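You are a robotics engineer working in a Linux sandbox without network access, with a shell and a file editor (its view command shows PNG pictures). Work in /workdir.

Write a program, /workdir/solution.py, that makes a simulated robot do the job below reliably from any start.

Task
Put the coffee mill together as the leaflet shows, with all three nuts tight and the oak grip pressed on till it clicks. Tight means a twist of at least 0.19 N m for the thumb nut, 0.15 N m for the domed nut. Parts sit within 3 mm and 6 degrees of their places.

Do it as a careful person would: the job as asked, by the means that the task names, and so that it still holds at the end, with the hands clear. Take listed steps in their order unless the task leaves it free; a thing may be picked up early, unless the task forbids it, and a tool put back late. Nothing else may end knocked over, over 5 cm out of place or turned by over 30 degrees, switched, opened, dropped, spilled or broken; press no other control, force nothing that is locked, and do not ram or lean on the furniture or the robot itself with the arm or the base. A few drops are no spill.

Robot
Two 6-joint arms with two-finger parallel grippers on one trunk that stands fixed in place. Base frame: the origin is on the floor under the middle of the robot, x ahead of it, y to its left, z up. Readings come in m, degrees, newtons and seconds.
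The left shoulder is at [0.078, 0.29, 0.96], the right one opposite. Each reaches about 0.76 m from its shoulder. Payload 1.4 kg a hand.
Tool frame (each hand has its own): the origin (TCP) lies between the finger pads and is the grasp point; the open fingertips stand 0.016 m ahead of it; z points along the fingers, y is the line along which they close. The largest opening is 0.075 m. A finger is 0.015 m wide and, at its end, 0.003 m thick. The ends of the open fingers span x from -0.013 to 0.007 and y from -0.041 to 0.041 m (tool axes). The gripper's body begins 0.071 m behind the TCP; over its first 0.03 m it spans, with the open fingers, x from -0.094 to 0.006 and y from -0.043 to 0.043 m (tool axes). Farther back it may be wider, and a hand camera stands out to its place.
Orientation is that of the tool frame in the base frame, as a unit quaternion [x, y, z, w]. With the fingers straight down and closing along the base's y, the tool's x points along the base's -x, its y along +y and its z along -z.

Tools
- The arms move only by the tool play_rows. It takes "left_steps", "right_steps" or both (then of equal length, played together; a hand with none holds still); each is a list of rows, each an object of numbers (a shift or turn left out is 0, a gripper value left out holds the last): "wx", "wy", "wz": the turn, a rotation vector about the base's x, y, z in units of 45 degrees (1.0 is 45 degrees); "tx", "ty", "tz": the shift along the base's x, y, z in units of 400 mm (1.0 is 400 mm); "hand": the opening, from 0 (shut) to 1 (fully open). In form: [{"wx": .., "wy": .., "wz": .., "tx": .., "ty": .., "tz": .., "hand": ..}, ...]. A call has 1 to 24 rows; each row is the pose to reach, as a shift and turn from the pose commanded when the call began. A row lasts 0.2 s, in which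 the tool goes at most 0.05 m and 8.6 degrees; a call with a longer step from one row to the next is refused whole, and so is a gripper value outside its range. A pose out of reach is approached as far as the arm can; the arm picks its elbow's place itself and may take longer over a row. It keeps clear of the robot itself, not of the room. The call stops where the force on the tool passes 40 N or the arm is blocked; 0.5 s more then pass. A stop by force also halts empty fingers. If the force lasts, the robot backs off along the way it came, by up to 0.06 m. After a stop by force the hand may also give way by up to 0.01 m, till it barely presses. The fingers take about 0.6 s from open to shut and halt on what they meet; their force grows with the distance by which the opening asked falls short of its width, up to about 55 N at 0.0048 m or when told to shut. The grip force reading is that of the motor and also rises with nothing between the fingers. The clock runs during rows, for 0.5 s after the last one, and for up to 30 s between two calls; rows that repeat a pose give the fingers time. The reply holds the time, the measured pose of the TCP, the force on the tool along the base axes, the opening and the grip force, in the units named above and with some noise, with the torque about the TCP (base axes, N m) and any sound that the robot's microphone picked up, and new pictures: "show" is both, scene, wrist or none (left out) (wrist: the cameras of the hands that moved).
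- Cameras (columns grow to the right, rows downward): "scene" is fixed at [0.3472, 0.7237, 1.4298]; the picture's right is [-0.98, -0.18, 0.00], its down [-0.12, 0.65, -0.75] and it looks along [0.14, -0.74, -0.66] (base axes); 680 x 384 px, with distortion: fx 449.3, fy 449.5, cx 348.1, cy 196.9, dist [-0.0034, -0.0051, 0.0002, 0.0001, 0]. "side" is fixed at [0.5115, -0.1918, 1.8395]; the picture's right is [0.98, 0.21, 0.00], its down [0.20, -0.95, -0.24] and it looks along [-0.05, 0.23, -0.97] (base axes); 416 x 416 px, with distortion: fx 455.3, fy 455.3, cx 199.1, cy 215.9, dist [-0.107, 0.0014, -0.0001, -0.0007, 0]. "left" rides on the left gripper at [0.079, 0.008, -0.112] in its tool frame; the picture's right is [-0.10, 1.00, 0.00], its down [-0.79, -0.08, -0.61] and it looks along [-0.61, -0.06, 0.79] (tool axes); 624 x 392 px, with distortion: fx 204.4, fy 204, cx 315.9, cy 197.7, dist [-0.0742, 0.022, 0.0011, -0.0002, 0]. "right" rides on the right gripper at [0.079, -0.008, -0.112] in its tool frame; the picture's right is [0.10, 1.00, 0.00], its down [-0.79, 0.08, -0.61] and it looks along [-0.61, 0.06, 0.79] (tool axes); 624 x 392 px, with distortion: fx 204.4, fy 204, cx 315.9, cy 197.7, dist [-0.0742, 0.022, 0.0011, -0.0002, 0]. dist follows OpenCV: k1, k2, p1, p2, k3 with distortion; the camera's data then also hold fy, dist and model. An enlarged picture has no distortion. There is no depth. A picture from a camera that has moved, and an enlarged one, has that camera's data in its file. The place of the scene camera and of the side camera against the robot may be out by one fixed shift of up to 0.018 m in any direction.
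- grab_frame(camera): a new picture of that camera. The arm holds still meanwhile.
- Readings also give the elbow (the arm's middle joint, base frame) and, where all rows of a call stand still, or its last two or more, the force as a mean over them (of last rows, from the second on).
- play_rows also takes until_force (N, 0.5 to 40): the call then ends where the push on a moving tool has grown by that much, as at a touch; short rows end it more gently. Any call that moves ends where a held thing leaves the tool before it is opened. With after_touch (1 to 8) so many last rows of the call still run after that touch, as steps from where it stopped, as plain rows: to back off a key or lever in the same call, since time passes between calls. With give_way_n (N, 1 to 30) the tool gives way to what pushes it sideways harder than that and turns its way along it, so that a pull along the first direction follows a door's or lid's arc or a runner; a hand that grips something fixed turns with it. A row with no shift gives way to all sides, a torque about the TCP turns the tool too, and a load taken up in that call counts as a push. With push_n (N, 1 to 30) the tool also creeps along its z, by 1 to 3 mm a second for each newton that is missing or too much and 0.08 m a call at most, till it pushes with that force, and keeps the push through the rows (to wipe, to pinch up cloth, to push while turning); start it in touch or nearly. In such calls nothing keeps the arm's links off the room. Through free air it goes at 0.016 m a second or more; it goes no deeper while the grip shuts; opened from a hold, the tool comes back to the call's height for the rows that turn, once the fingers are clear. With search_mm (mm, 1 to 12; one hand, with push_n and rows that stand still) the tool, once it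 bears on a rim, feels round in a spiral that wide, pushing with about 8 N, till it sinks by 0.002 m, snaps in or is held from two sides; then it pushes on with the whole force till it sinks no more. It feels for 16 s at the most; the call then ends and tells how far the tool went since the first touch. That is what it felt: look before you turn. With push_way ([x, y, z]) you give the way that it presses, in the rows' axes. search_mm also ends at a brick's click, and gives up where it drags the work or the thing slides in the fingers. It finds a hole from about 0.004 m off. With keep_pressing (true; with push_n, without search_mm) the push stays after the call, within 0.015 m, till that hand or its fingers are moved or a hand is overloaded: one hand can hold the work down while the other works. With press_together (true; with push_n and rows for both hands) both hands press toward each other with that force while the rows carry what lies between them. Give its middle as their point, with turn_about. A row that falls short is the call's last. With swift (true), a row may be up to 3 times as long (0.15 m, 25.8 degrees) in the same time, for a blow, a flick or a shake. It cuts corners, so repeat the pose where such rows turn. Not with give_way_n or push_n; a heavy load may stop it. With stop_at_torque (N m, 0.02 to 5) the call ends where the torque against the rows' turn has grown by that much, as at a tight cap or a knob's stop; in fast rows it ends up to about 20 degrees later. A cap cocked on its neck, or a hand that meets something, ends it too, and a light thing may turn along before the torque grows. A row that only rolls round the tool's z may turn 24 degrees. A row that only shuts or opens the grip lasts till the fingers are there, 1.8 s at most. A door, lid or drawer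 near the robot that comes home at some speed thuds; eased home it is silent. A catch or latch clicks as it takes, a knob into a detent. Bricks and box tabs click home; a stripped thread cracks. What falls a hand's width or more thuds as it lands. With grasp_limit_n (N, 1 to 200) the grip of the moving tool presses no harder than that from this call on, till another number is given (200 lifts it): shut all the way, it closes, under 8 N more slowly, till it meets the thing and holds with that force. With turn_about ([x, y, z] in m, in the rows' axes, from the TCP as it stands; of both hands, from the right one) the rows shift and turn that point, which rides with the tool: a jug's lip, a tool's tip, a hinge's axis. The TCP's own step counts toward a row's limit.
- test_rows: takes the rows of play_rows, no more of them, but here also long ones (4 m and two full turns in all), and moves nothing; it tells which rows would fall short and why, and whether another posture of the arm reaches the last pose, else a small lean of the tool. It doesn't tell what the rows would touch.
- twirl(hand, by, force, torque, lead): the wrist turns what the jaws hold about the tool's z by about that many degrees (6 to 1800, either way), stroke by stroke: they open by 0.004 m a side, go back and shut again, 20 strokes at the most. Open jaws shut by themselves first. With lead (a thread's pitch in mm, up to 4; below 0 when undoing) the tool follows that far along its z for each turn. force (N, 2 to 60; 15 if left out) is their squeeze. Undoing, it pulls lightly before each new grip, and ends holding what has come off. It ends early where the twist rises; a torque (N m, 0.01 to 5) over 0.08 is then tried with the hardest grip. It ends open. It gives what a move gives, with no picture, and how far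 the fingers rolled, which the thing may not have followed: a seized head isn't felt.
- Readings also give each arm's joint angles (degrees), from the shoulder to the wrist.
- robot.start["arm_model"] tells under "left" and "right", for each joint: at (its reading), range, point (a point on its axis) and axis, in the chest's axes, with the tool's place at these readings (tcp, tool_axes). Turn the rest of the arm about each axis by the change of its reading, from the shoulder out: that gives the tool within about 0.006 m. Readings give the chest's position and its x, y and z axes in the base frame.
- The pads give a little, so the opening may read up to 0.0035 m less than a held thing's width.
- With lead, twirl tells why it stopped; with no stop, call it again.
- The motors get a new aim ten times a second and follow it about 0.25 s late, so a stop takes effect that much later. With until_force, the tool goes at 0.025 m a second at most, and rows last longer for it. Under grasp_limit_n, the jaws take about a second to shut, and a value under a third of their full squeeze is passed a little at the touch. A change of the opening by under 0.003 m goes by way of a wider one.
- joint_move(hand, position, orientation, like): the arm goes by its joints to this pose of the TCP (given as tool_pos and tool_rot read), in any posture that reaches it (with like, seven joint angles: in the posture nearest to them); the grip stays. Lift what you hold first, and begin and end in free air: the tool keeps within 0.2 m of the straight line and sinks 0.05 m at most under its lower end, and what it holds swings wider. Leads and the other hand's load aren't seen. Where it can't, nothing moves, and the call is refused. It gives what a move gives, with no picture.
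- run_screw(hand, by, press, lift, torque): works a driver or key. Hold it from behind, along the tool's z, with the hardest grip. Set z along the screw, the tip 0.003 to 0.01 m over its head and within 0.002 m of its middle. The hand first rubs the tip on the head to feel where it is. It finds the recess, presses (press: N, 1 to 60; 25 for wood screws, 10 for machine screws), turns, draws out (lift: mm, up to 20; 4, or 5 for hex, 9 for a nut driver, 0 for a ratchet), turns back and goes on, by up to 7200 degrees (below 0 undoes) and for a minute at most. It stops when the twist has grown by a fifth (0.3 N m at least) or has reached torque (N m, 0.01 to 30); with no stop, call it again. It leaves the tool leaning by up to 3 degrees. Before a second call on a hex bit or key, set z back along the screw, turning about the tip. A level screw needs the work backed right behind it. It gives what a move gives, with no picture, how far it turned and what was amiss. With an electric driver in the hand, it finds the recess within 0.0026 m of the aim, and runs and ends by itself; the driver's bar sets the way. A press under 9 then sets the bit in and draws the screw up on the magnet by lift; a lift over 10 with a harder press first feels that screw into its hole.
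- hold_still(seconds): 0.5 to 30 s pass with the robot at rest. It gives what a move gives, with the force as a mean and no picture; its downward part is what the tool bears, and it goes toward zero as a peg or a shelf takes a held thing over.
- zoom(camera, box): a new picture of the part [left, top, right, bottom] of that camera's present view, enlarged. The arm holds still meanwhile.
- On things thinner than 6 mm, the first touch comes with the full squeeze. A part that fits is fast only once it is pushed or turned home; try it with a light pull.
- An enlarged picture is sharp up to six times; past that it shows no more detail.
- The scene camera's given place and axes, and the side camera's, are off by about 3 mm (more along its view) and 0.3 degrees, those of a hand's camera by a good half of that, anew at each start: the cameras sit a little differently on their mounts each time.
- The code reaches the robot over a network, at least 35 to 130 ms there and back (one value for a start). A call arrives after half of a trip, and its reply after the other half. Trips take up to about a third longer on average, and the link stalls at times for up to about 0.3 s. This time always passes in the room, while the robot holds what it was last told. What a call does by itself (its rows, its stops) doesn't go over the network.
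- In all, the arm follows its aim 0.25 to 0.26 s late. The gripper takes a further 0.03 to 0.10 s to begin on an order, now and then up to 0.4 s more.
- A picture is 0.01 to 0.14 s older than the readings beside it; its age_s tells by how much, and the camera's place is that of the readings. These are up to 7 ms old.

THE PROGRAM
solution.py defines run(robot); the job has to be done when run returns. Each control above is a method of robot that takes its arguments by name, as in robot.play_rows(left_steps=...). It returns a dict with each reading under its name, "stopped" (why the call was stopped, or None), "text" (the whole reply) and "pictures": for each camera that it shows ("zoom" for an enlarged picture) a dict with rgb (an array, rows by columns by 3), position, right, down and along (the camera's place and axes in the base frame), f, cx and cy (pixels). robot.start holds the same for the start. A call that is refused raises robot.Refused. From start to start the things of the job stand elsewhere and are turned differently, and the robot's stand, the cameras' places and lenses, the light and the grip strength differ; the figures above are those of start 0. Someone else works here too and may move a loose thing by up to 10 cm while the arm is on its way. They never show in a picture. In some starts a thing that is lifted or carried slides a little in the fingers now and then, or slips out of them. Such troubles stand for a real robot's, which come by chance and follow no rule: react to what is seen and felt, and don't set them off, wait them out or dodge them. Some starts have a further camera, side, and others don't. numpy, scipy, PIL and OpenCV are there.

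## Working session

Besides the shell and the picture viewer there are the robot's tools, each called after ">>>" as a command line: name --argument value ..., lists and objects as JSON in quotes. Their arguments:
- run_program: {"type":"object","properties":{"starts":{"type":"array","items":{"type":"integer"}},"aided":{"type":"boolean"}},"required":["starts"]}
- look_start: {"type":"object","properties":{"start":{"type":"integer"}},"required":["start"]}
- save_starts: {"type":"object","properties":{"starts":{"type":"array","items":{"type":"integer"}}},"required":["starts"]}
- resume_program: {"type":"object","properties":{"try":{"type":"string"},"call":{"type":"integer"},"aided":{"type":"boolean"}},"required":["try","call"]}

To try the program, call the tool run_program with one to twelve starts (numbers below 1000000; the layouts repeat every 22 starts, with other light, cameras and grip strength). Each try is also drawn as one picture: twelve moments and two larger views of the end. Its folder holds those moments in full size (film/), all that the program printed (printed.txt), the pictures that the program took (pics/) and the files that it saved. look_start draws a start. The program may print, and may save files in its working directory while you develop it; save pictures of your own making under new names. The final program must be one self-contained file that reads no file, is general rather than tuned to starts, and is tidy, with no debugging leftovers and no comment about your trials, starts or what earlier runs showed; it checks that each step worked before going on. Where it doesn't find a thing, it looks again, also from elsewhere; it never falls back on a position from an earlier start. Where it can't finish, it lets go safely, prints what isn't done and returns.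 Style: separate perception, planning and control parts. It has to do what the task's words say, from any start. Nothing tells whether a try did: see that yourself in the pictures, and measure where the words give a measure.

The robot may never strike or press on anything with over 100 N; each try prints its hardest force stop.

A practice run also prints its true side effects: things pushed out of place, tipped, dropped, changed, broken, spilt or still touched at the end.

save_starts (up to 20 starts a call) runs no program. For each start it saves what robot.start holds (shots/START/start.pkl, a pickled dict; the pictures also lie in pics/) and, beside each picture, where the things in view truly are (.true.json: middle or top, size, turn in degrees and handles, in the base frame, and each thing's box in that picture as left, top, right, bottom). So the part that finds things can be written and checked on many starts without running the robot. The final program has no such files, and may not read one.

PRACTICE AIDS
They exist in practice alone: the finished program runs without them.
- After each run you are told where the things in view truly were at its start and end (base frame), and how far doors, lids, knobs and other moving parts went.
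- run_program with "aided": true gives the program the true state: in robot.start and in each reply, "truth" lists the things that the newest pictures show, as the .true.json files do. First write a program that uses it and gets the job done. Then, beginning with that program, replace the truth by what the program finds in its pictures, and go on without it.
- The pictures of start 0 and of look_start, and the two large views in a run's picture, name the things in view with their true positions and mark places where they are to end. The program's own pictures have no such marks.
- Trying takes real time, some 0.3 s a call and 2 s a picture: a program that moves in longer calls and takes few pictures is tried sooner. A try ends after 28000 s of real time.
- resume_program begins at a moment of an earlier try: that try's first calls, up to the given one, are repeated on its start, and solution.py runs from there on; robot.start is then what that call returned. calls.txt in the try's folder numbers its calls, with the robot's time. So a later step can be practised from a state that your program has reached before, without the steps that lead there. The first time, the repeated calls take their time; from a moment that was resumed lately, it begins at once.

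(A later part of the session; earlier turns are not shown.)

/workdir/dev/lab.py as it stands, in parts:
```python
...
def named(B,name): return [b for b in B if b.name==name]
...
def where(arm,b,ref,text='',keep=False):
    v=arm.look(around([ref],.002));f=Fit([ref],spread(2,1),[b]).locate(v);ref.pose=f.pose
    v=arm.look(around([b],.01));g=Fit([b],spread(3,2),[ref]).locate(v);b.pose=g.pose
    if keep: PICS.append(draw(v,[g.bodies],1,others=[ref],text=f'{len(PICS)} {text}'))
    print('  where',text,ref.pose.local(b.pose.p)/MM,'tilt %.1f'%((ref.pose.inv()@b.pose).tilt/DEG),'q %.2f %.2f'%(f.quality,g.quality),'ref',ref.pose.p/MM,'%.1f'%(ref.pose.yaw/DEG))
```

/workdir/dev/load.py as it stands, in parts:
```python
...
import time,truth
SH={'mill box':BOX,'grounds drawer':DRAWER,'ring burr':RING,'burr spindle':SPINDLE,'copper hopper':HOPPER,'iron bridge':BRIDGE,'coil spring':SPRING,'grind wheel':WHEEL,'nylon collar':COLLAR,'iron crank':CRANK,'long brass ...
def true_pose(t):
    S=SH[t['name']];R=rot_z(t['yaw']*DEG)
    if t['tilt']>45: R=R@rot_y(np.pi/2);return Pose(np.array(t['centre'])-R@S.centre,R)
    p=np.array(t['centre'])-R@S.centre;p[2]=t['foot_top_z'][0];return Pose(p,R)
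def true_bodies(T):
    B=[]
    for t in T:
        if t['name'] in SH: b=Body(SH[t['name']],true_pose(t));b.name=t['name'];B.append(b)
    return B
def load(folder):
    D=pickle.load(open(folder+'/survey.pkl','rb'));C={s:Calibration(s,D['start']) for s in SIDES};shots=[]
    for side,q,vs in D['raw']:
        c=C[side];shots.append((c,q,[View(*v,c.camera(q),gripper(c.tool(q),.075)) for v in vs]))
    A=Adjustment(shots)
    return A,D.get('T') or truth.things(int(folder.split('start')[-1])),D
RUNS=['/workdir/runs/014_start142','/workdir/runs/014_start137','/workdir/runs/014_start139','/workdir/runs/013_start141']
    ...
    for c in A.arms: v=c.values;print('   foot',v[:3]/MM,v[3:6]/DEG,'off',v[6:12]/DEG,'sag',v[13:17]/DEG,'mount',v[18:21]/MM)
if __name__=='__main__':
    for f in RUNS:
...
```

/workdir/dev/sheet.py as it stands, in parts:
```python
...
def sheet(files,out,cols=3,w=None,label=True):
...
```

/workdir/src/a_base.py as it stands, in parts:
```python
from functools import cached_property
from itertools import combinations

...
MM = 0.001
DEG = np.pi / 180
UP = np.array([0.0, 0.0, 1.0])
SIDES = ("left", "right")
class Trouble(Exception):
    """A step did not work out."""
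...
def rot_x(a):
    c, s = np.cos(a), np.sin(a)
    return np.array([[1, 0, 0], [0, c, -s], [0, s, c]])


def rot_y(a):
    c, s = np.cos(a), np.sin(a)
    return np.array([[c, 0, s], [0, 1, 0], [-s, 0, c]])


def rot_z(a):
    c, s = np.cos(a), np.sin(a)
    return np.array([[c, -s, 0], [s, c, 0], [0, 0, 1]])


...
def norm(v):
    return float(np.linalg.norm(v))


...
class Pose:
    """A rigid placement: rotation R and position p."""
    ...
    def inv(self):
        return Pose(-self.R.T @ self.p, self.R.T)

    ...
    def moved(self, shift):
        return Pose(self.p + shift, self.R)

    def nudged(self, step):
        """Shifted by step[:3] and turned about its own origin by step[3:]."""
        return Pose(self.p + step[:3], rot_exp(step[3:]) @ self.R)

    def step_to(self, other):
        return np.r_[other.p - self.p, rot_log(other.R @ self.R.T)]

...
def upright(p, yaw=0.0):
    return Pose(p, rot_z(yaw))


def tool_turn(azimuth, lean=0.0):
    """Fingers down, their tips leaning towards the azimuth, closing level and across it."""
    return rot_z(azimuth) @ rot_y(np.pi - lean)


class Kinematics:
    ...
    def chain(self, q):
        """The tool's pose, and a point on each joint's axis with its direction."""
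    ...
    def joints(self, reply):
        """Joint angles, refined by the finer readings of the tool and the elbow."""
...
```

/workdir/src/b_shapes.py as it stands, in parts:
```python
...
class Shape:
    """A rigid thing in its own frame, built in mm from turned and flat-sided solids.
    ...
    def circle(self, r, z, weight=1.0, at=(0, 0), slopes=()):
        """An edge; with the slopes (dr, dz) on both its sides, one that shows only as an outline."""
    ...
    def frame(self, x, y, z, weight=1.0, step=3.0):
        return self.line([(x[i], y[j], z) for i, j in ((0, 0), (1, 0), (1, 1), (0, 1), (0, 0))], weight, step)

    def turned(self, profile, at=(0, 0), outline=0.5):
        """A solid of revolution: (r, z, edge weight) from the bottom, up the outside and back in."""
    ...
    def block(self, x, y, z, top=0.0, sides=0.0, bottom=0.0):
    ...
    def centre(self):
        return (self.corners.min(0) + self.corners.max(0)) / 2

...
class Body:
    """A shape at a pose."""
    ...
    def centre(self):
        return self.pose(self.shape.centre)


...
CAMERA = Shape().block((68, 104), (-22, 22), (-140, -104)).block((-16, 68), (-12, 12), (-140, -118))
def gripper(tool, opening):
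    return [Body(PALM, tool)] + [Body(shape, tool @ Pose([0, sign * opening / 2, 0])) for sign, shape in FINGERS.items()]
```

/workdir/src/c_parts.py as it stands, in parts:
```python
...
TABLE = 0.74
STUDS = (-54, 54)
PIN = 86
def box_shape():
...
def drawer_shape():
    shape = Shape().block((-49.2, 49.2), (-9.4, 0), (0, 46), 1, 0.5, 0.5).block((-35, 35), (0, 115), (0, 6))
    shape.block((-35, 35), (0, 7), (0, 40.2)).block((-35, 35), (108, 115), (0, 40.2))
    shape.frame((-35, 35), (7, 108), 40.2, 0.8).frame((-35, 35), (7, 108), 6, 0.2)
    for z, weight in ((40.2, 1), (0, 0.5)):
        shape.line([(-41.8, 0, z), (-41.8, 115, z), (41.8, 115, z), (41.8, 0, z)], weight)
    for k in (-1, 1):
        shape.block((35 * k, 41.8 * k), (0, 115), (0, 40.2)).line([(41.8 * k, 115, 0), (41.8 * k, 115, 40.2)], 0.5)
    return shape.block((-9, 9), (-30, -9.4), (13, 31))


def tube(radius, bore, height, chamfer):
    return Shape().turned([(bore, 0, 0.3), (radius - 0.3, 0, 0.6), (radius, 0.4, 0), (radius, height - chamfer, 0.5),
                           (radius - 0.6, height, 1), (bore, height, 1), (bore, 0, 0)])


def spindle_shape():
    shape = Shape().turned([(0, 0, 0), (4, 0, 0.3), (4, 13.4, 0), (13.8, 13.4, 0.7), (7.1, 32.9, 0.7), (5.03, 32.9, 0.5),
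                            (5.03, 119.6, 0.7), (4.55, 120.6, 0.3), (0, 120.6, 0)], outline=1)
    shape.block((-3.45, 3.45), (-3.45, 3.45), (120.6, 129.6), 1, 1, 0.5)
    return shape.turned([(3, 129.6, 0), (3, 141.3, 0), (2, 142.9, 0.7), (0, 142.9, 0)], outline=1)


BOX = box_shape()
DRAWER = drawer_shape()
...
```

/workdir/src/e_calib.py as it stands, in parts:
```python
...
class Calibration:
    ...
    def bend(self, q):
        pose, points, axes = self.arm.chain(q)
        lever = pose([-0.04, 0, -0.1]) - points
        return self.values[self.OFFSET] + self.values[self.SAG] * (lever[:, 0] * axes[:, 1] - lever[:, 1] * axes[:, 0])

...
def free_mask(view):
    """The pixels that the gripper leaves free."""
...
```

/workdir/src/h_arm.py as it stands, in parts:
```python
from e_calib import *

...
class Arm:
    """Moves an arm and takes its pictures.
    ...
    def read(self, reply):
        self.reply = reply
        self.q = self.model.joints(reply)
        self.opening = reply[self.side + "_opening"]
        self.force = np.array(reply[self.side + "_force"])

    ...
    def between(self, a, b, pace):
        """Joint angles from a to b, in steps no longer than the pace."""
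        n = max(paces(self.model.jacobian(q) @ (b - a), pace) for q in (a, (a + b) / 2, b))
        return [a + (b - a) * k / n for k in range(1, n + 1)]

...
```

```bash
cd /workdir; python3 - <<'EOF'
s=open('src/c_parts.py').read()
s=s.replace('''    shape = Shape().turned([(0, 0, 0), (4, 0, 0.3), (4, 13.4, 0), (13.8, 13.4, 0.7), (7.1, 32.9, 0.7), (5.03, 32.9, 0.5),
                            (5.03, 119.6, 0.7), (4.55, 120.6, 0.3), (0, 120.6, 0)], outline=1)
''','''    shape = Shape().turned([(0, 0, 0), (4, 0, 0.3), (4, 13.4, 0), (13.8, 13.4, 0.7), (7.1, 32.9, 0.7), (0, 32.9, 0)], outline=1)
    shape.turned([(5.03, 32.9, 0.5), (5.03, 119.6, 0.7), (4.55, 120.6, 0.3), (0, 120.6, 0)], outline=1)
''').replace("return shape.block((-9, 9), (-30, -9.4), (13, 31))","return shape.block((-8, 8), (-31, -9.4), (13, 31))")
i=s.index('BOX = box_shape()')
s=s[:i]+'''class Grasp:
    """The tool's pose in a part's frame, the width between the fingers, and how little it is liked."""

    def __init__(self, tool, width, cost):
        self.tool, self.width, self.cost = tool, width, cost


def pinches(tips, width, azimuths=(0,), leans=range(-30, 51, 10), slant=0, cost=0.0):
    """Grasps whose fingertips reach down to a point (mm, degrees)."""
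    grasps = []
    for azimuth in azimuths:
        R = rot_x(slant * DEG) @ tool_turn(azimuth * DEG)
        for lean in np.array(leans) * DEG:
            pad = np.array(tips) - R[:, 2] * (7 * np.cos(lean) + 6 * abs(np.sin(lean)))
            grasps.append(Grasp(Pose(pad * MM, R @ rot_y(-lean)) @ Pose([0, 0, -10 * MM]), width * MM, cost))
    return grasps


class Kind:
    """A sort of part. It looks the same in so many turns about its axis, and is held with a squeeze (N)."""

    ROUND = 24

    def __init__(self, name, shape, grasps=(), turns=ROUND, squeeze=20, count=1):
        self.name, self.shape, self.grasps = name, shape, grasps
        self.turns, self.squeeze, self.count = turns, squeeze, count

    def alike(self, pose):
        return [pose @ upright((0, 0, 0), 2 * np.pi * k / self.turns) for k in range(self.turns)]


class Thing(Body):
    def __init__(self, kind, pose):
        super().__init__(kind.shape, pose)
        self.kind = kind


ALONG, ACROSS = (0, 180), (90, 270)
MILD = range(-20, 31, 10)
BOX = Kind("box", box_shape(), [
    grasp for azimuth in range(0, 360, 90) for k in (-1, 1)
    for grasp in pinches(rot_z(azimuth * DEG) @ [-3, 43.5 * k, 77], 43, [azimuth], range(-10, 41, 10))], 1, 200)
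DRAWER = Kind("drawer", drawer_shape(), (
    pinches((0, -1.2, 26), 16.4, ALONG, MILD) + pinches((0, 111.5, 22), 7, ALONG, MILD, cost=0.5)
    + pinches((38.4, 50, 22), 6.8, ACROSS, MILD, cost=0.2) + pinches((-38.4, 50, 22), 6.8, ACROSS, MILD, cost=0.2)), 1, 200)
RACK = Kind("rack", Shape().block((-24, 124), (-26.5, 26.5), (0, 20), 1, 0.5, 0.7)
            .circle(8, 20, 0.7, (50, 0)).circle(8, 20, 0.7, (100, 0)), turns=1)
RING = Kind("ring burr", Shape().turned([(15.8, 0, 0.5), (23.15, 0, 0.3), (23.15, 19.7, 0), (22.7, 20, 1), (20, 20, 1), (15.8, 0, 0)])
            .block((-4, 4), (22.7, 28.2), (0, 8.6), 1).block((-4, 4), (-28.2, -22.7), (0, 8.6), 1),
            pinches((0, 0, 13), 46.3, range(0, 180, 20)), 2, 35)
SPINDLE = Kind("spindle", spindle_shape(), pinches((0, 0, 95), 10, range(0, 90, 15), range(-30, 61, 10)), 4, 200)
SPACER = Kind("spacer", tube(7.18, 3.2, 42, 0.6), pinches((0, 0, 20), 14.4), count=2)
HOPPER = Kind("hopper", Shape().turned([(25.3, 0, 0.5), (27.9, 0, 0.5), (27.9, 10.7, 0.5), (42.1, 41, 1), (38.9, 41, 1),
                                        (21, 11, 0.7), (25.3, 9, 0), (25.3, 0, 0)]),
              pinches((0, 33.9, 28.6), 4.2, ALONG, range(-30, 41, 10), slant=-28), squeeze=200)
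BRIDGE = Kind("bridge", Shape().block((-66, 66), (-12, 12), (0, 11.8), 1, 0.3, 0.7)
              .turned([(6.3, 11.8, 0), (10.6, 11.8, 0.7), (10.6, 16, 1), (6.3, 16, 1), (6.3, 11.8, 0)])
              .circle(3.54, 11.8, 1, (STUDS[0], 0)).circle(3.54, 11.8, 1, (STUDS[1], 0)),
              [grasp for x in (0, -18, 18, -40) for grasp in pinches((x, 0, 2.5), 24, cost=(x / 35) ** 2)], 2, 200)
NUT = Kind("thumb nut", tube(11.97, 3.26, 12, 1.1), pinches((0, 0, 3), 24), count=2)
SPRING = Kind("spring", Shape().turned([(6.6, 0, 0.3), (9, 0, 0.6), (9, 14.7, 0), (8.7, 15, 1), (6.6, 15, 1), (6.6, 0, 0)]),
              pinches((0, 0, 4), 18), squeeze=12)
WHEEL = Kind("grind wheel", tube(19.85, 6.25, 12, 0.8), pinches((0, 0, 3), 39.7))
COLLAR = Kind("collar", tube(12.6, 6.2, 10, 0.6), pinches((0, 0, 2.5), 25.2))
CRANK = Kind("crank", Shape().block((-11, 97), (-9.5, 9.5), (0, 11.7), 1, 0.3, 0.7).frame((-4.1, 4.1), (-4.1, 4.1), 11.7, 1, 1.5)
             .turned([(3.9, 11.7, 0.3), (3.9, 33, 0), (2.6, 34, 1), (0, 34, 0)], (PIN, 0)),
             [grasp for x in (10, 35, 60) for grasp in pinches((x, 0, 2.5), 19, ALONG, cost=((x - 30) / 35) ** 2)], 1, 200)
DOME = Kind("domed nut", Shape().turned([(0, 0, 0), (12, 0.3, 0.3), (12, 13, 0.5), (10.5, 14, 0.7), (10.1, 17, 0), (8.4, 19.5, 0),
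                                         (5.5, 21.5, 0), (3, 22.5, 0), (0, 22.9, 0)], outline=1), pinches((0, 0, 3), 24))
GRIP = Kind("oak grip", Shape().turned([(0, 0, 0), (10.2, 0, 0.7), (11.8, 8, 0), (13.25, 16, 0), (13.2, 23.3, 1), (13.25, 29, 0),
                                        (10.6, 34.3, 0), (0, 35, 0)], outline=1), pinches((0, 0, 14), 26.4), squeeze=200)
KINDS = (BOX, DRAWER, RACK, HOPPER, BRIDGE, CRANK, RING, WHEEL, SPINDLE, GRIP, NUT, COLLAR, DOME, SPRING, SPACER)

STUD_PAIR = Shape()
for stud in STUDS:
    STUD_PAIR.turned([(3, 86, 0), (3, 153, 0), (0, 153, 0)], (stud, 0))
DRAWER_PUSHES = pinches((0, -39, 14), 0, ALONG, range(-20, 41, 10))


class Seat:
    """Where a part belongs in the box's frame, and the heights of its foot at which it has to find an opening (mm)."""

    def __init__(self, kind, place, gates=(), over=0):
        self.kind, self.pose = kind, Pose(np.array(place) * MM)
        self.gates, self.over = np.array(gates) * MM, max((over, *gates)) * MM


SPINDLE_TIP, SHOULDER, STUD_TIP = 203.5, 181.5, 151
SEATS = (
    Seat(DRAWER, (0, -65, 12)),
    Seat(RING, (0, 0, 74), [86]),
    Seat(SPINDLE, (0, 0, 60.6), [74], over=94),
    *(Seat(SPACER, (x, 0, 86), [STUD_TIP]) for x in STUDS),
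    Seat(HOPPER, (0, 0, 86), [94], over=SPINDLE_TIP),
    Seat(BRIDGE, (0, 0, 128), [SPINDLE_TIP, STUD_TIP]),
    *(Seat(NUT, (x, 0, 140), [STUD_TIP]) for x in STUDS),
    Seat(SPRING, (0, 0, 144), [SPINDLE_TIP, SHOULDER]),
    Seat(WHEEL, (0, 0, 160), [SPINDLE_TIP, SHOULDER]),
    Seat(COLLAR, (0, 0, 172), [SPINDLE_TIP, SHOULDER]),
    Seat(CRANK, (0, 0, 182), [SPINDLE_TIP, 190.3]),
    Seat(DOME, (0, 0, 194), [SPINDLE_TIP]),
    Seat(GRIP, (PIN, 0, 194), [216]),
)
'''
open('src/c_parts.py','w').write(s)
s=open('dev/load.py').read()
s=s.replace("S=SH[t['name']];","S=SH[t['name']].shape;").replace("b=Body(SH[t['name']],true_pose(t))","b=Thing(SH[t['name']],true_pose(t))")
open('dev/load.py','w').write(s)
EOF
cat > src/f_detect.py <<'EOF'
from e_calib import *


# ======================================================================================
# Perception: the table and what stands on it
# ======================================================================================

class Grid:
    """Square cells over a part of the table: rows run along x, columns along y."""

    def __init__(self, low, high, cell):
        self.low, self.cell = np.array(low, float), cell
        self.shape = tuple(np.ceil((np.array(high) - low) / cell).astype(int))

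    def index(self, points):
        cells = np.rint((points[..., :2] - self.low) / self.cell).astype(int)
        return np.clip(cells[..., 0], 0, self.shape[0] - 1), np.clip(cells[..., 1], 0, self.shape[1] - 1)

    def place(self, row, column):
        return self.low + self.cell * np.stack([row, column], -1)

    def paint(self, image, points, value):
        """Raise the image to the value over the convex hull of the points."""
        cells = np.stack(self.index(points), -1)
        (a, b), (c, d) = cells.min(0), cells.max(0) + 1
        mask = np.zeros((c - a, d - b), np.uint8)
        cv2.fillConvexPoly(mask, cv2.convexHull((cells - [a, b])[:, ::-1].astype(np.int32)), 1)
        np.maximum(image[a:c, b:d], value, out=image[a:c, b:d], where=mask > 0)

    def rectify(self, view, image, height):
        """An image of the view as it lies on the level plane at that height; zero outside of it."""
        K = np.array([[view.f, 0, view.centre[0]], [0, view.f, view.centre[1]], [0, 0, 1]])
        H = K @ view.pose.R.T @ np.c_[[0, self.cell, 0], [self.cell, 0, 0], [*self.low, height] - view.pose.p]
        flat = cv2.warpPerspective(image, H, self.shape[::-1], flags=cv2.INTER_LINEAR | cv2.WARP_INVERSE_MAP)
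        rows, columns = np.ogrid[:self.shape[0], :self.shape[1]]
        flat[H[2, 0] * columns + H[2, 1] * rows + H[2, 2] < 0.05] = 0
        return flat


FLOOR = Grid((0.0, -0.7), (1.0, 0.8), 2 * MM)


def disc(radius):
    return cv2.getStructuringElement(cv2.MORPH_ELLIPSE, (2 * radius + 1,) * 2)


def tint(rgb):
    """Colour without brightness, and brightness, as logarithms."""
    r, g, b = np.moveaxis(np.log(np.asarray(rgb, np.float32) + 6), -1, 0)
    return np.stack([r - g, b - g, g], -1)


def table_top(views, things):
    """The cells of the floor grid on which the table's bare top shows, or a known thing stands."""
    seen, bare = np.zeros((2, *FLOOR.shape), np.float32)
    around = np.zeros(FLOOR.shape, np.uint8)
    FLOOR.paint(around, np.array([thing.pose.p for thing in things]), 1)
    flats = []
    for view in views:
        free = FLOOR.rectify(view, free_mask(view), TABLE) == 255
        flats.append((free, tint(FLOOR.rectify(view, cv2.blur(view.rgb, (3, 3)), TABLE)).astype(np.float16)))
    usual = np.median(np.concatenate([colour[free & (around > 0)][::7] for free, colour in flats]), axis=0)
    for free, colour in flats:
        seen += free
        bare += free & (np.abs(colour - usual) < [0.12, 0.12, 1.0]).all(-1)
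    top = (bare > 0.3 * seen).astype(np.uint8)
    for thing in things:
        FLOOR.paint(top, thing.pose(thing.shape.corners), 1)
    return cv2.morphologyEx(cv2.morphologyEx(top, cv2.MORPH_CLOSE, disc(5)), cv2.MORPH_OPEN, disc(8)) > 0


def strange_heights(spots, things):
    """The heights of the chest, and of whatever else the spots show above the table."""
    heights = np.full(FLOOR.shape, TABLE, np.float32)
    spots = spots[(spots[:, 2] > TABLE + 0.015) & (spots[:, 0] > 0.3) & (spots[:, :2] < [0.99, 0.79]).all(1)]
    for thing in things:
        corners, local = thing.shape.corners, thing.pose.local(spots)
        spots = spots[((local < corners.min(0) - 0.02) | (local > corners.max(0) + 0.02)).any(1)]
    for spot in spots:
        near = spots[np.linalg.norm(spots - spot, axis=1) < 0.04]
        if len(near) > 2:
            FLOOR.paint(heights, near, np.median(near[:, 2]))
    heights = cv2.dilate(heights, disc(4))
    FLOOR.paint(heights, np.array([(x, y) for x in (0, 0.165) for y in (-0.43, 0.43)]), 0.87)
    return heights


class Scene:
    """What is known of the table: its things, and which of them make up the mill so far."""

    def __init__(self, things, top, strange):
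        self.things, self.top, self.strange = things, top, strange
        self.box = self.first(BOX)
        self.mill = [self.box]

    def first(self, kind):
        return next(thing for thing in self.things if thing.kind is kind)

    def loose(self, kind=None):
        return [thing for thing in self.things if thing not in self.mill and kind in (None, thing.kind)]

    def without(self, *things):
        return [thing for thing in self.things if thing not in things]

    def move_mill(self, pose):
        change = pose @ self.box.pose.inv()
        for thing in self.mill:
            thing.pose = change @ thing.pose
EOF
cat > src/g_plan.py <<'EOF'
from f_detect import *


# ======================================================================================
# Planning
# ======================================================================================

SPARE = 12 * MM
NEVER = np.inf


@cache
def hand_skin(opening_mm):
    parts = [*gripper(Pose(), opening_mm * MM), Body(CAMERA, Pose())]
    return np.concatenate([body.pose(body.shape.skin) for body in parts])


class Relief:
    """How high things stand over each cell of the table, widened by a tight and by a loose margin."""

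    def __init__(self, scene, bodies):
        self.heights = scene.strange.copy()
        for body in bodies:
            for solid in body.shape.solids:
                corners = body.pose(solid)
                FLOOR.paint(self.heights, corners, corners[:, 2].max())
        self.tight, self.loose = cv2.dilate(self.heights, disc(1)), cv2.dilate(self.heights, disc(5))

    def room(self, points):
        """The least height of the points above the tight relief, and above what the loose one adds to the table."""
        cells = FLOOR.index(points)
        loose = self.loose[cells]
        return (points[:, 2] - self.tight[cells]).min(), np.where(loose > TABLE + MM, points[:, 2] - loose, 1).min()


def limbs(arm, q):
    """Points along the underside of the forearm and the wrist."""
    _, points, axes = arm.model.chain(q + arm.calibration.bend(q))
    line = np.concatenate([np.linspace(points[2], points[3], 16), np.linspace(points[3], points[4], 6)])
    return arm.calibration.foot(np.concatenate([line + k * axes[2] - 0.045 * UP for k in (-0.035, -0.012, 0.012, 0.035)]))


def posture(arm, tool):
    """The joints for a tool pose and the cost of that posture."""
    q = arm.calibration.joints(tool)
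    if q is None:
        return None, NEVER
    margin = np.minimum(q - arm.model.low, arm.model.high - q).min() / DEG
    if margin < 2.5 or q[2] < 19 * DEG:
        return None, NEVER
    return q, 0.4 * np.exp(-margin / 4) + max(0.0, 1 - q[2] / (55 * DEG)) ** 2 * 4 + 0.03 * q[5] ** 2


def rate(arm, tool, opening, relief, shifts=()):
    """The cost of having the hand at a pose, from which it must also reach by the shifts."""
    q, cost = posture(arm, tool)
    for shift in shifts:
        if cost < NEVER:
            cost += 0.5 * posture(arm, tool.moved(shift))[1]
    if cost == NEVER:
        return NEVER
    tight, loose = relief.room(np.r_[tool(hand_skin(round(opening / MM))), limbs(arm, q)])
    return NEVER if tight < MM else cost + 0.8 * np.clip(1 - loose / (8 * MM), 0, 1)


def standoff(body, tool):
    """The shift back along the fingers that takes them clear above a body."""
    rise = body.pose(body.shape.corners)[:, 2].max() - tool([0, 0, 0.017])[2] + 0.018
    return -tool.R[:, 2] * np.clip(rise / max(-tool.R[2, 2], 0.5), 0.04, 0.1)


def lifted(arm, q, level, skin):
    """Joints on the way from q until the skin lies above the level: straight up, then back from the shoulder."""
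    path, tool = [q], arm.calibration.tool(q)
    straight = True
    while arm.calibration.tool(path[-1])(skin)[:, 2].min() < level and len(path) < 30:
        higher = posture(arm, tool.moved(UP * 0.015 * len(path)))[0] if straight else None
        straight = higher is not None
        path.append(higher if straight else path[-1] - [0, 2.5 * DEG, 0, 0, 0, 0])
    return path


def route(arm, goal, opening, relief, load=None):
    """Joints on a low way that takes the hand, and the load's points in its frame, clear over everything."""
    skin = hand_skin(round(opening / MM))
    skin = skin if load is None else np.r_[skin, load]
    for level in TABLE + np.arange(0.03, 0.34, 0.03):
        up, down = lifted(arm, arm.q, level, skin), lifted(arm, goal, level, skin)
        across = arm.between(up[-1], down[-1], 0.012)
        for i, q in enumerate(across):
            tight, loose = relief.room(np.r_[arm.calibration.tool(q)(skin), limbs(arm, q)])
            if min(tight, loose) < (0.014 if 0 < i < len(across) - 2 else 0.006):
                break
        else:
            return up[:0:-2][::-1] + down[:0:-2] + [goal]
    raise Trouble("the arm finds no free way")


class Move:
    """An arm takes a thing by a grasp at one of its like poses and brings it to an end pose."""

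    def __init__(self, cost=NEVER, arm=None, thing=None, grasp=None, start=None, end=None):
        self.cost, self.arm, self.thing, self.grasp, self.start, self.end = cost, arm, thing, grasp, start, end


def cheapest(moves):
    return min(moves, key=lambda move: move.cost, default=Move())


class Planner:
    """Chooses arms, grasps and places."""

    DRAWER_OUT, DRAWER_IN = Pose([0, -0.184, 0.012]), Pose([0, -0.102, 0.012])

    def __init__(self, scene, arms):
        self.scene, self.arms = scene, arms
        self.shunned = []

    def relief(self, *left_out):
        return Relief(self.scene, self.scene.without(*left_out))

    def taking(self, arm, thing, grasp, pose, relief):
        """The best of the like poses at which to take or leave a thing that stands at the pose."""
        moves = []
        for like in thing.kind.alike(pose):
            tool = like @ grasp.tool
            if tool.R[2, 2] < -0.4 and abs(tool.R[2, 1]) < 0.55:
                shifts = standoff(Body(thing.shape, pose), tool), 0.03 * UP
                cost = rate(arm, tool, grasp.width + SPARE, relief, shifts) + 1.2 * (1 + tool.R[2, 2])
                cost += sum(a is arm and norm(tool.step_to(t) / np.repeat([0.02, 0.3], 3)) < 1 for a, t in self.shunned)
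                moves.append(Move(cost + grasp.cost, arm, thing, grasp, like))
        return cheapest(moves)

    def seating(self, arm, grasp, seat, relief, box):
        """The best of the like poses at which to leave a part in its seat."""
        if seat.kind is DRAWER:
            tool = box @ self.DRAWER_IN @ grasp.tool
            out = box.R @ (self.DRAWER_OUT.p - self.DRAWER_IN.p)
            cost = rate(arm, tool, grasp.width + 8 * MM, relief, [-0.05 * tool.R[:, 2], out + 0.03 * UP])
            if cost < NEVER:
                cost += rate(arm, tool.moved(out), grasp.width, relief) / 2 + 3 * (1 + tool.R[2, 2])
            return Move(cost, arm, grasp=grasp, end=box @ self.DRAWER_IN)
        moves = []
        for like in seat.kind.alike(box @ seat.pose):
            tool = like @ grasp.tool
            rise = (seat.over + 0.014 - seat.pose.p[2]) * UP
            cost = rate(arm, tool, grasp.width + 8 * MM, relief, [rise, standoff(Body(seat.kind.shape, like), tool)])
            moves.append(Move(2 * cost + 3 * (1 + tool.R[2, 2]), arm, grasp=grasp, end=like))
        return cheapest(moves)

    def seatings(self, seat, relief, box=None):
        moves = [self.seating(arm, grasp, seat, relief, box or self.scene.box.pose)
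                 for arm in self.arms for grasp in seat.kind.grasps]
        return sorted((move for move in moves if move.cost < NEVER), key=lambda move: move.cost)

    def direct(self, thing, pose, seatings, relief):
        """The best move that brings a thing from the pose into its seat without putting it down."""
        best = Move()
        for seating in seatings:
            if seating.cost >= best.cost:
                break
            move = self.taking(seating.arm, thing, seating.grasp, pose, relief)
            move.cost, move.end = move.cost + seating.cost, seating.end
            best = cheapest([best, move])
        return best

    def spots(self, thing, relief, reserved, toward):
        """Free places on the table for a thing, the handiest first."""
        free = self.scene.top & (relief.heights < TABLE + MM) & (reserved == 0)
        space = cv2.distanceTransform(free.astype(np.uint8), cv2.DIST_L2, 5) * FLOOR.cell
        edge = cv2.distanceTransform(self.scene.top.astype(np.uint8), cv2.DIST_L2, 5) * FLOOR.cell
        half = np.ptp(thing.shape.corners, axis=0)[:2] / 2
        rows, columns = np.mgrid[:FLOOR.shape[0]:8, :FLOOR.shape[1]:8].reshape(2, -1)
        places, gap = FLOOR.place(rows, columns), space[rows, columns] - half.min()
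        away = np.linalg.norm(places - toward.model.base[:2], axis=1)
        liking = (np.abs(away - 0.36) / 0.1 + np.linalg.norm(places - thing.pose.p[:2], axis=1) / 0.25
                  + np.exp(-(gap - half.max() + half.min()) / 0.03) + 2 * np.exp(-(edge[rows, columns] - half.min()) / 0.03))
        chosen = []
        for i in np.argsort(liking):
            if gap[i] < 0.012 or any(norm(places[i] - other) < 0.04 for other in chosen):
                continue
            chosen.append(places[i])
            poses = [upright([*places[i], TABLE], yaw) @ Pose(-thing.shape.centre * [1, 1, 0])
                     for yaw in np.arange(0, 2 * np.pi / thing.kind.turns - 1e-6, np.pi / 6)]
            yield [pose for pose in poses if space[FLOOR.index(pose(thing.shape.skin))].min() > 0.01]

    def staging(self, thing, seatings, toward, reserved, relief):
        """The best move that puts a thing down elsewhere, counting the cost of seating it from there."""
        takings = [self.taking(arm, thing, grasp, thing.pose, relief) for arm in self.arms for grasp in thing.kind.grasps]
        takings = sorted((move for move in takings if move.cost < NEVER), key=lambda move: move.cost)
        best, tried = Move(), 0
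        for poses in islice(self.spots(thing, relief, reserved, toward), 60 * bool(takings)):
            for pose in poses:
                first = Move()
                for taking in takings:
                    if taking.cost < first.cost:
                        leaving = self.taking(taking.arm, thing, taking.grasp, pose, relief)
                        first = cheapest([first, Move(taking.cost + leaving.cost, taking.arm, thing, taking.grasp, taking.start, leaving.start)])
                if first.cost < best.cost:
                    onward = self.direct(thing, pose, seatings[:12], relief).cost
                    first.cost += min(onward, 8 + 10 * norm(pose.p[:2] - toward.model.base[:2]))
                    best = cheapest([best, first])
            tried += best.cost < NEVER
            if tried > (3 if best.cost < 8 else 12):
                break
        return best

    def next_move(self, seat, reserved):
        """The move that brings a part nearer to this seat, and whether it ends there."""
        things = self.scene.loose(seat.kind)
        seatings = self.seatings(seat, self.relief(*things))
        if not seatings:
            raise Trouble(f"no arm reaches the place of the {seat.kind.name}")
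        reliefs = [self.relief(thing) for thing in things]
        move = cheapest(self.direct(thing, thing.pose, seatings, relief) for thing, relief in zip(things, reliefs))
        if move.cost > seatings[0].cost + 2.5:
            other = cheapest(self.staging(thing, seatings, seatings[0].arm, reserved, relief) for thing, relief in zip(things, reliefs))
            if other.cost + 1.5 < move.cost:
                return other, False
        return move, True

    def pushing(self, box, relief):
        """The best way to push the drawer home with shut fingers."""
        home = box @ SEATS[0].pose
        out = box.R @ [0, -0.05, 0]
        return cheapest(Move(rate(arm, home @ push.tool, 0, relief, [out, out + 0.05 * UP]) + 2 * (1 + push.tool.R[2, 2]), arm, grasp=push)
                        for arm in self.arms for push in DRAWER_PUSHES)

    def stroke(self, nut, relief):
        """The arm and the widest range of azimuths through which it can turn a nut at this pose."""
        best = None, []
        for arm in self.arms:
            outward = np.arctan2(*(nut.p - arm.model.base)[1::-1])
            run = []
            for azimuth in outward + np.arange(100, -101, -10) * DEG:
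                tool = Pose(nut([0, 0, 0.019]), tool_turn(azimuth))
                run = run + [azimuth] if rate(arm, tool, 0.034, relief, [0.012 * UP]) < 3 else []
                if len(run) > len(best[1]):
                    best = arm, run
        return best

    def dragging(self, goal):
        """The best grasp by which to slide the box to the goal."""
        box, moves = self.scene.box, []
        bare = Relief(self.scene, [thing for thing in self.scene.things if thing.kind in (RACK, SPINDLE)])
        relief = Relief(self.scene, self.scene.loose() + [Body(STUD_PAIR, box.pose)])
        step = box.pose.step_to(goal)
        for arm in self.arms:
            for grasp in BOX.grasps:
                move = self.taking(arm, box, grasp, box.pose, relief)
                for share in (0.25, 0.5, 0.75, 1.0):
                    if move.cost < NEVER:
                        tool = box.pose.nudged(step * share) @ grasp.tool
                        move.cost += rate(arm, tool, grasp.width + SPARE, bare, [-0.04 * tool.R[:, 2]]) / 4
                move.end = goal
                moves.append(move)
        return cheapest(moves)

    def swept(self, goal, grid=FLOOR):
        """The cells that the box passes on its way to the goal, and those that its drawer then needs."""
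        cells, start = np.zeros(grid.shape, np.uint8), self.scene.box.pose
        step = start.step_to(goal)
        margin = 0.079 + 0.012 * (norm(step) > 0.01)
        for share in np.linspace(0, 1, 2 + int(abs(step[5]) / 0.2 + norm(step[:3]) / 0.03)):
            grid.paint(cells, start.nudged(step * share)([(x, y, 0) for x in (-margin, margin) for y in (-margin, margin)]), 2)
        grid.paint(cells, goal([(x, y, 0) for x in (-0.062, 0.062) for y in (-0.225, 0)]), 1)
        return cells

    def in_the_way(self, cells, grid=FLOOR):
        return [thing for thing in self.scene.loose() if cells[grid.index(thing.pose(thing.shape.skin[::3]))].any()]

    def workable(self, goal):
        """The cost of fitting the drawer and turning the nuts with the box at the goal."""
        fixed = [thing for thing in self.scene.loose() if thing.kind is RACK] + [Body(BOX.shape, goal)]
        relief = Relief(self.scene, fixed)
        cost = cheapest(self.seatings(SEATS[0], relief, goal)).cost + self.pushing(goal, relief).cost
        if cost < NEVER:
            relief = Relief(self.scene, fixed + [Body(SPINDLE.shape, goal @ SEATS[2].pose)])
            for seat in SEATS:
                if seat.kind in (NUT, DOME):
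                    span = len(self.stroke(goal @ seat.pose, relief)[1])
                    cost += NEVER if span < 11 else (21 - span) / 15
        return cost

    def work_place(self):
        """The move that slides the box to where the arms can work on it, past as few parts as may be."""
        scene, start = self.scene, self.scene.box.pose
        coarse = Grid(FLOOR.low, FLOOR.place(*FLOOR.shape), 4 * FLOOR.cell)
        held = cv2.dilate(Relief(scene, scene.loose(RACK)).heights, disc(2))[::4, ::4] > TABLE + MM
        off = ~scene.top[::4, ::4]
        bases = np.array([arm.model.base[:2] for arm in self.arms])
        places = [start.p[:2]] + [(x, y) for x in np.arange(0.26, 0.47, 0.02) for y in np.arange(-0.36, 0.37, 0.03)]
        options = []
        for place in places:
            near, far = np.sort(np.linalg.norm(bases - place, axis=1))
            if 0.29 < near < 0.4 and far < 0.68:
                for turn in np.arange(-180, 180, 15) * DEG:
                    goal = upright([*place, TABLE], start.yaw + turn)
                    cells = self.swept(goal, coarse)
                    foot = coarse.index(goal([(x, y, 0) for x in (-0.07, 0, 0.07) for y in (-0.07, 0, 0.07)]))
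                    if not off[foot].any() and not held[cells > 0].any() and off[cells == 2].mean() < 0.12:
                        cost = (0.5 * len(self.in_the_way(cells, coarse)) + 0.5 * abs(turn) + 3 * norm(goal.p - start.p)
                                + 6 * max(0.0, far - 0.5) + 12 * max(0.0, near - 0.36))
                        options.append((cost, goal))
        best, found = Move(), 0
        for cost, goal in sorted(options, key=lambda option: option[0]):
            if cost + 1 > best.cost or found > 8:
                break
            cost += self.workable(goal)
            if cost < best.cost:
                move = self.dragging(goal) if norm(start.step_to(goal)) > 0.01 else Move(-0.5, end=goal)
                move.cost += cost
                best, found = cheapest([best, move]), found + (move.cost < NEVER)
        return best
EOF
sed -i 's/^from functools import cached_property/from functools import cache, cached_property/; s/^from itertools import combinations/from itertools import combinations, islice/' src/a_base.py
sed -i 's/^from e_calib import \*/from g_plan import */' src/h_arm.py
cat > dev/p1.py <<'EOF'
from lab import *
def with_rack(B):
    s=named(B,'burr spindle')[0];r=Thing(RACK,upright([*s.pose.p[:2],TABLE],s.pose.yaw));r.name='rack';return B+[r]
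def show(scene,goal=None,cells=None):
    im=np.zeros((*FLOOR.shape,3),np.uint8);im[scene.top]=(60,120,70);h=Relief(scene,scene.things).heights-TABLE
    if cells is not None: im[cells>0]//=2;im[cells>0,2]+=110
    m=h>.001;im[m]=np.clip(90+h[m,None]*[1400,900,500],0,255)
    im=np.ascontiguousarray(im)
    if goal: 
        c=np.stack(FLOOR.index(goal([(-.074,-.074,0),(0,-.1,0),(.074,-.074,0),(.074,.074,0),(-.074,.074,0)])),-1)[:,::-1];cv2.polylines(im,[c.astype(np.int32)],True,(255,0,0),2)
    return im[::-1,::-1][30:460]
if __name__=='__main__':
    ims=[]
    for f in RUNS:
        A,T,D=load(f);B=with_rack(true_bodies(T));A.level([b for b in B if b.pose.tilt<.1 and b.pose.p[2]<.742 and b.kind is not RACK],[])
        t=time.time();scene=Scene(B,table_top(A.views,B),strange_heights(A.places[A.sure],B));print('map %.1f'%(time.time()-t))
        class R: start=D['start']
        arms=[Arm(R,s) for s in SIDES]
        for a,c in zip(arms,A.arms): a.calibration=c
        pl=Planner(scene,arms);t=time.time();m=pl.work_place();print('work %.1f'%(time.time()-t),m.cost,m.arm and m.arm.side,m.end and (m.end.p,m.end.yaw/DEG),m.end and [x.kind.name for x in pl.in_the_way(pl.swept(m.end))])
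        ims.append(show(scene,m.end,m.end and pl.swept(m.end)))
    sheet(ims,'v.png',2)
EOF
cd dev; python3 p1.py
```

```text
map 0.6
work 2.1 inf None None None
map 0.6
work 9.3 4.2163620852502595 left (array([0.32, 0.15, 0.74]), 105.92414055923271) ['spring', 'grind wheel', 'oak grip']
map 0.6
work 5.8 3.3350759944840864 right (array([ 0.42, -0.18,  0.74]), -88.64824816611174) ['crank']
map 0.6
work 10.1 4.828593030236702 left (array([0.36, 0.12, 0.74]), -145.70142750898438) ['drawer', 'crank', 'oak grip', 'thumb nut']
```

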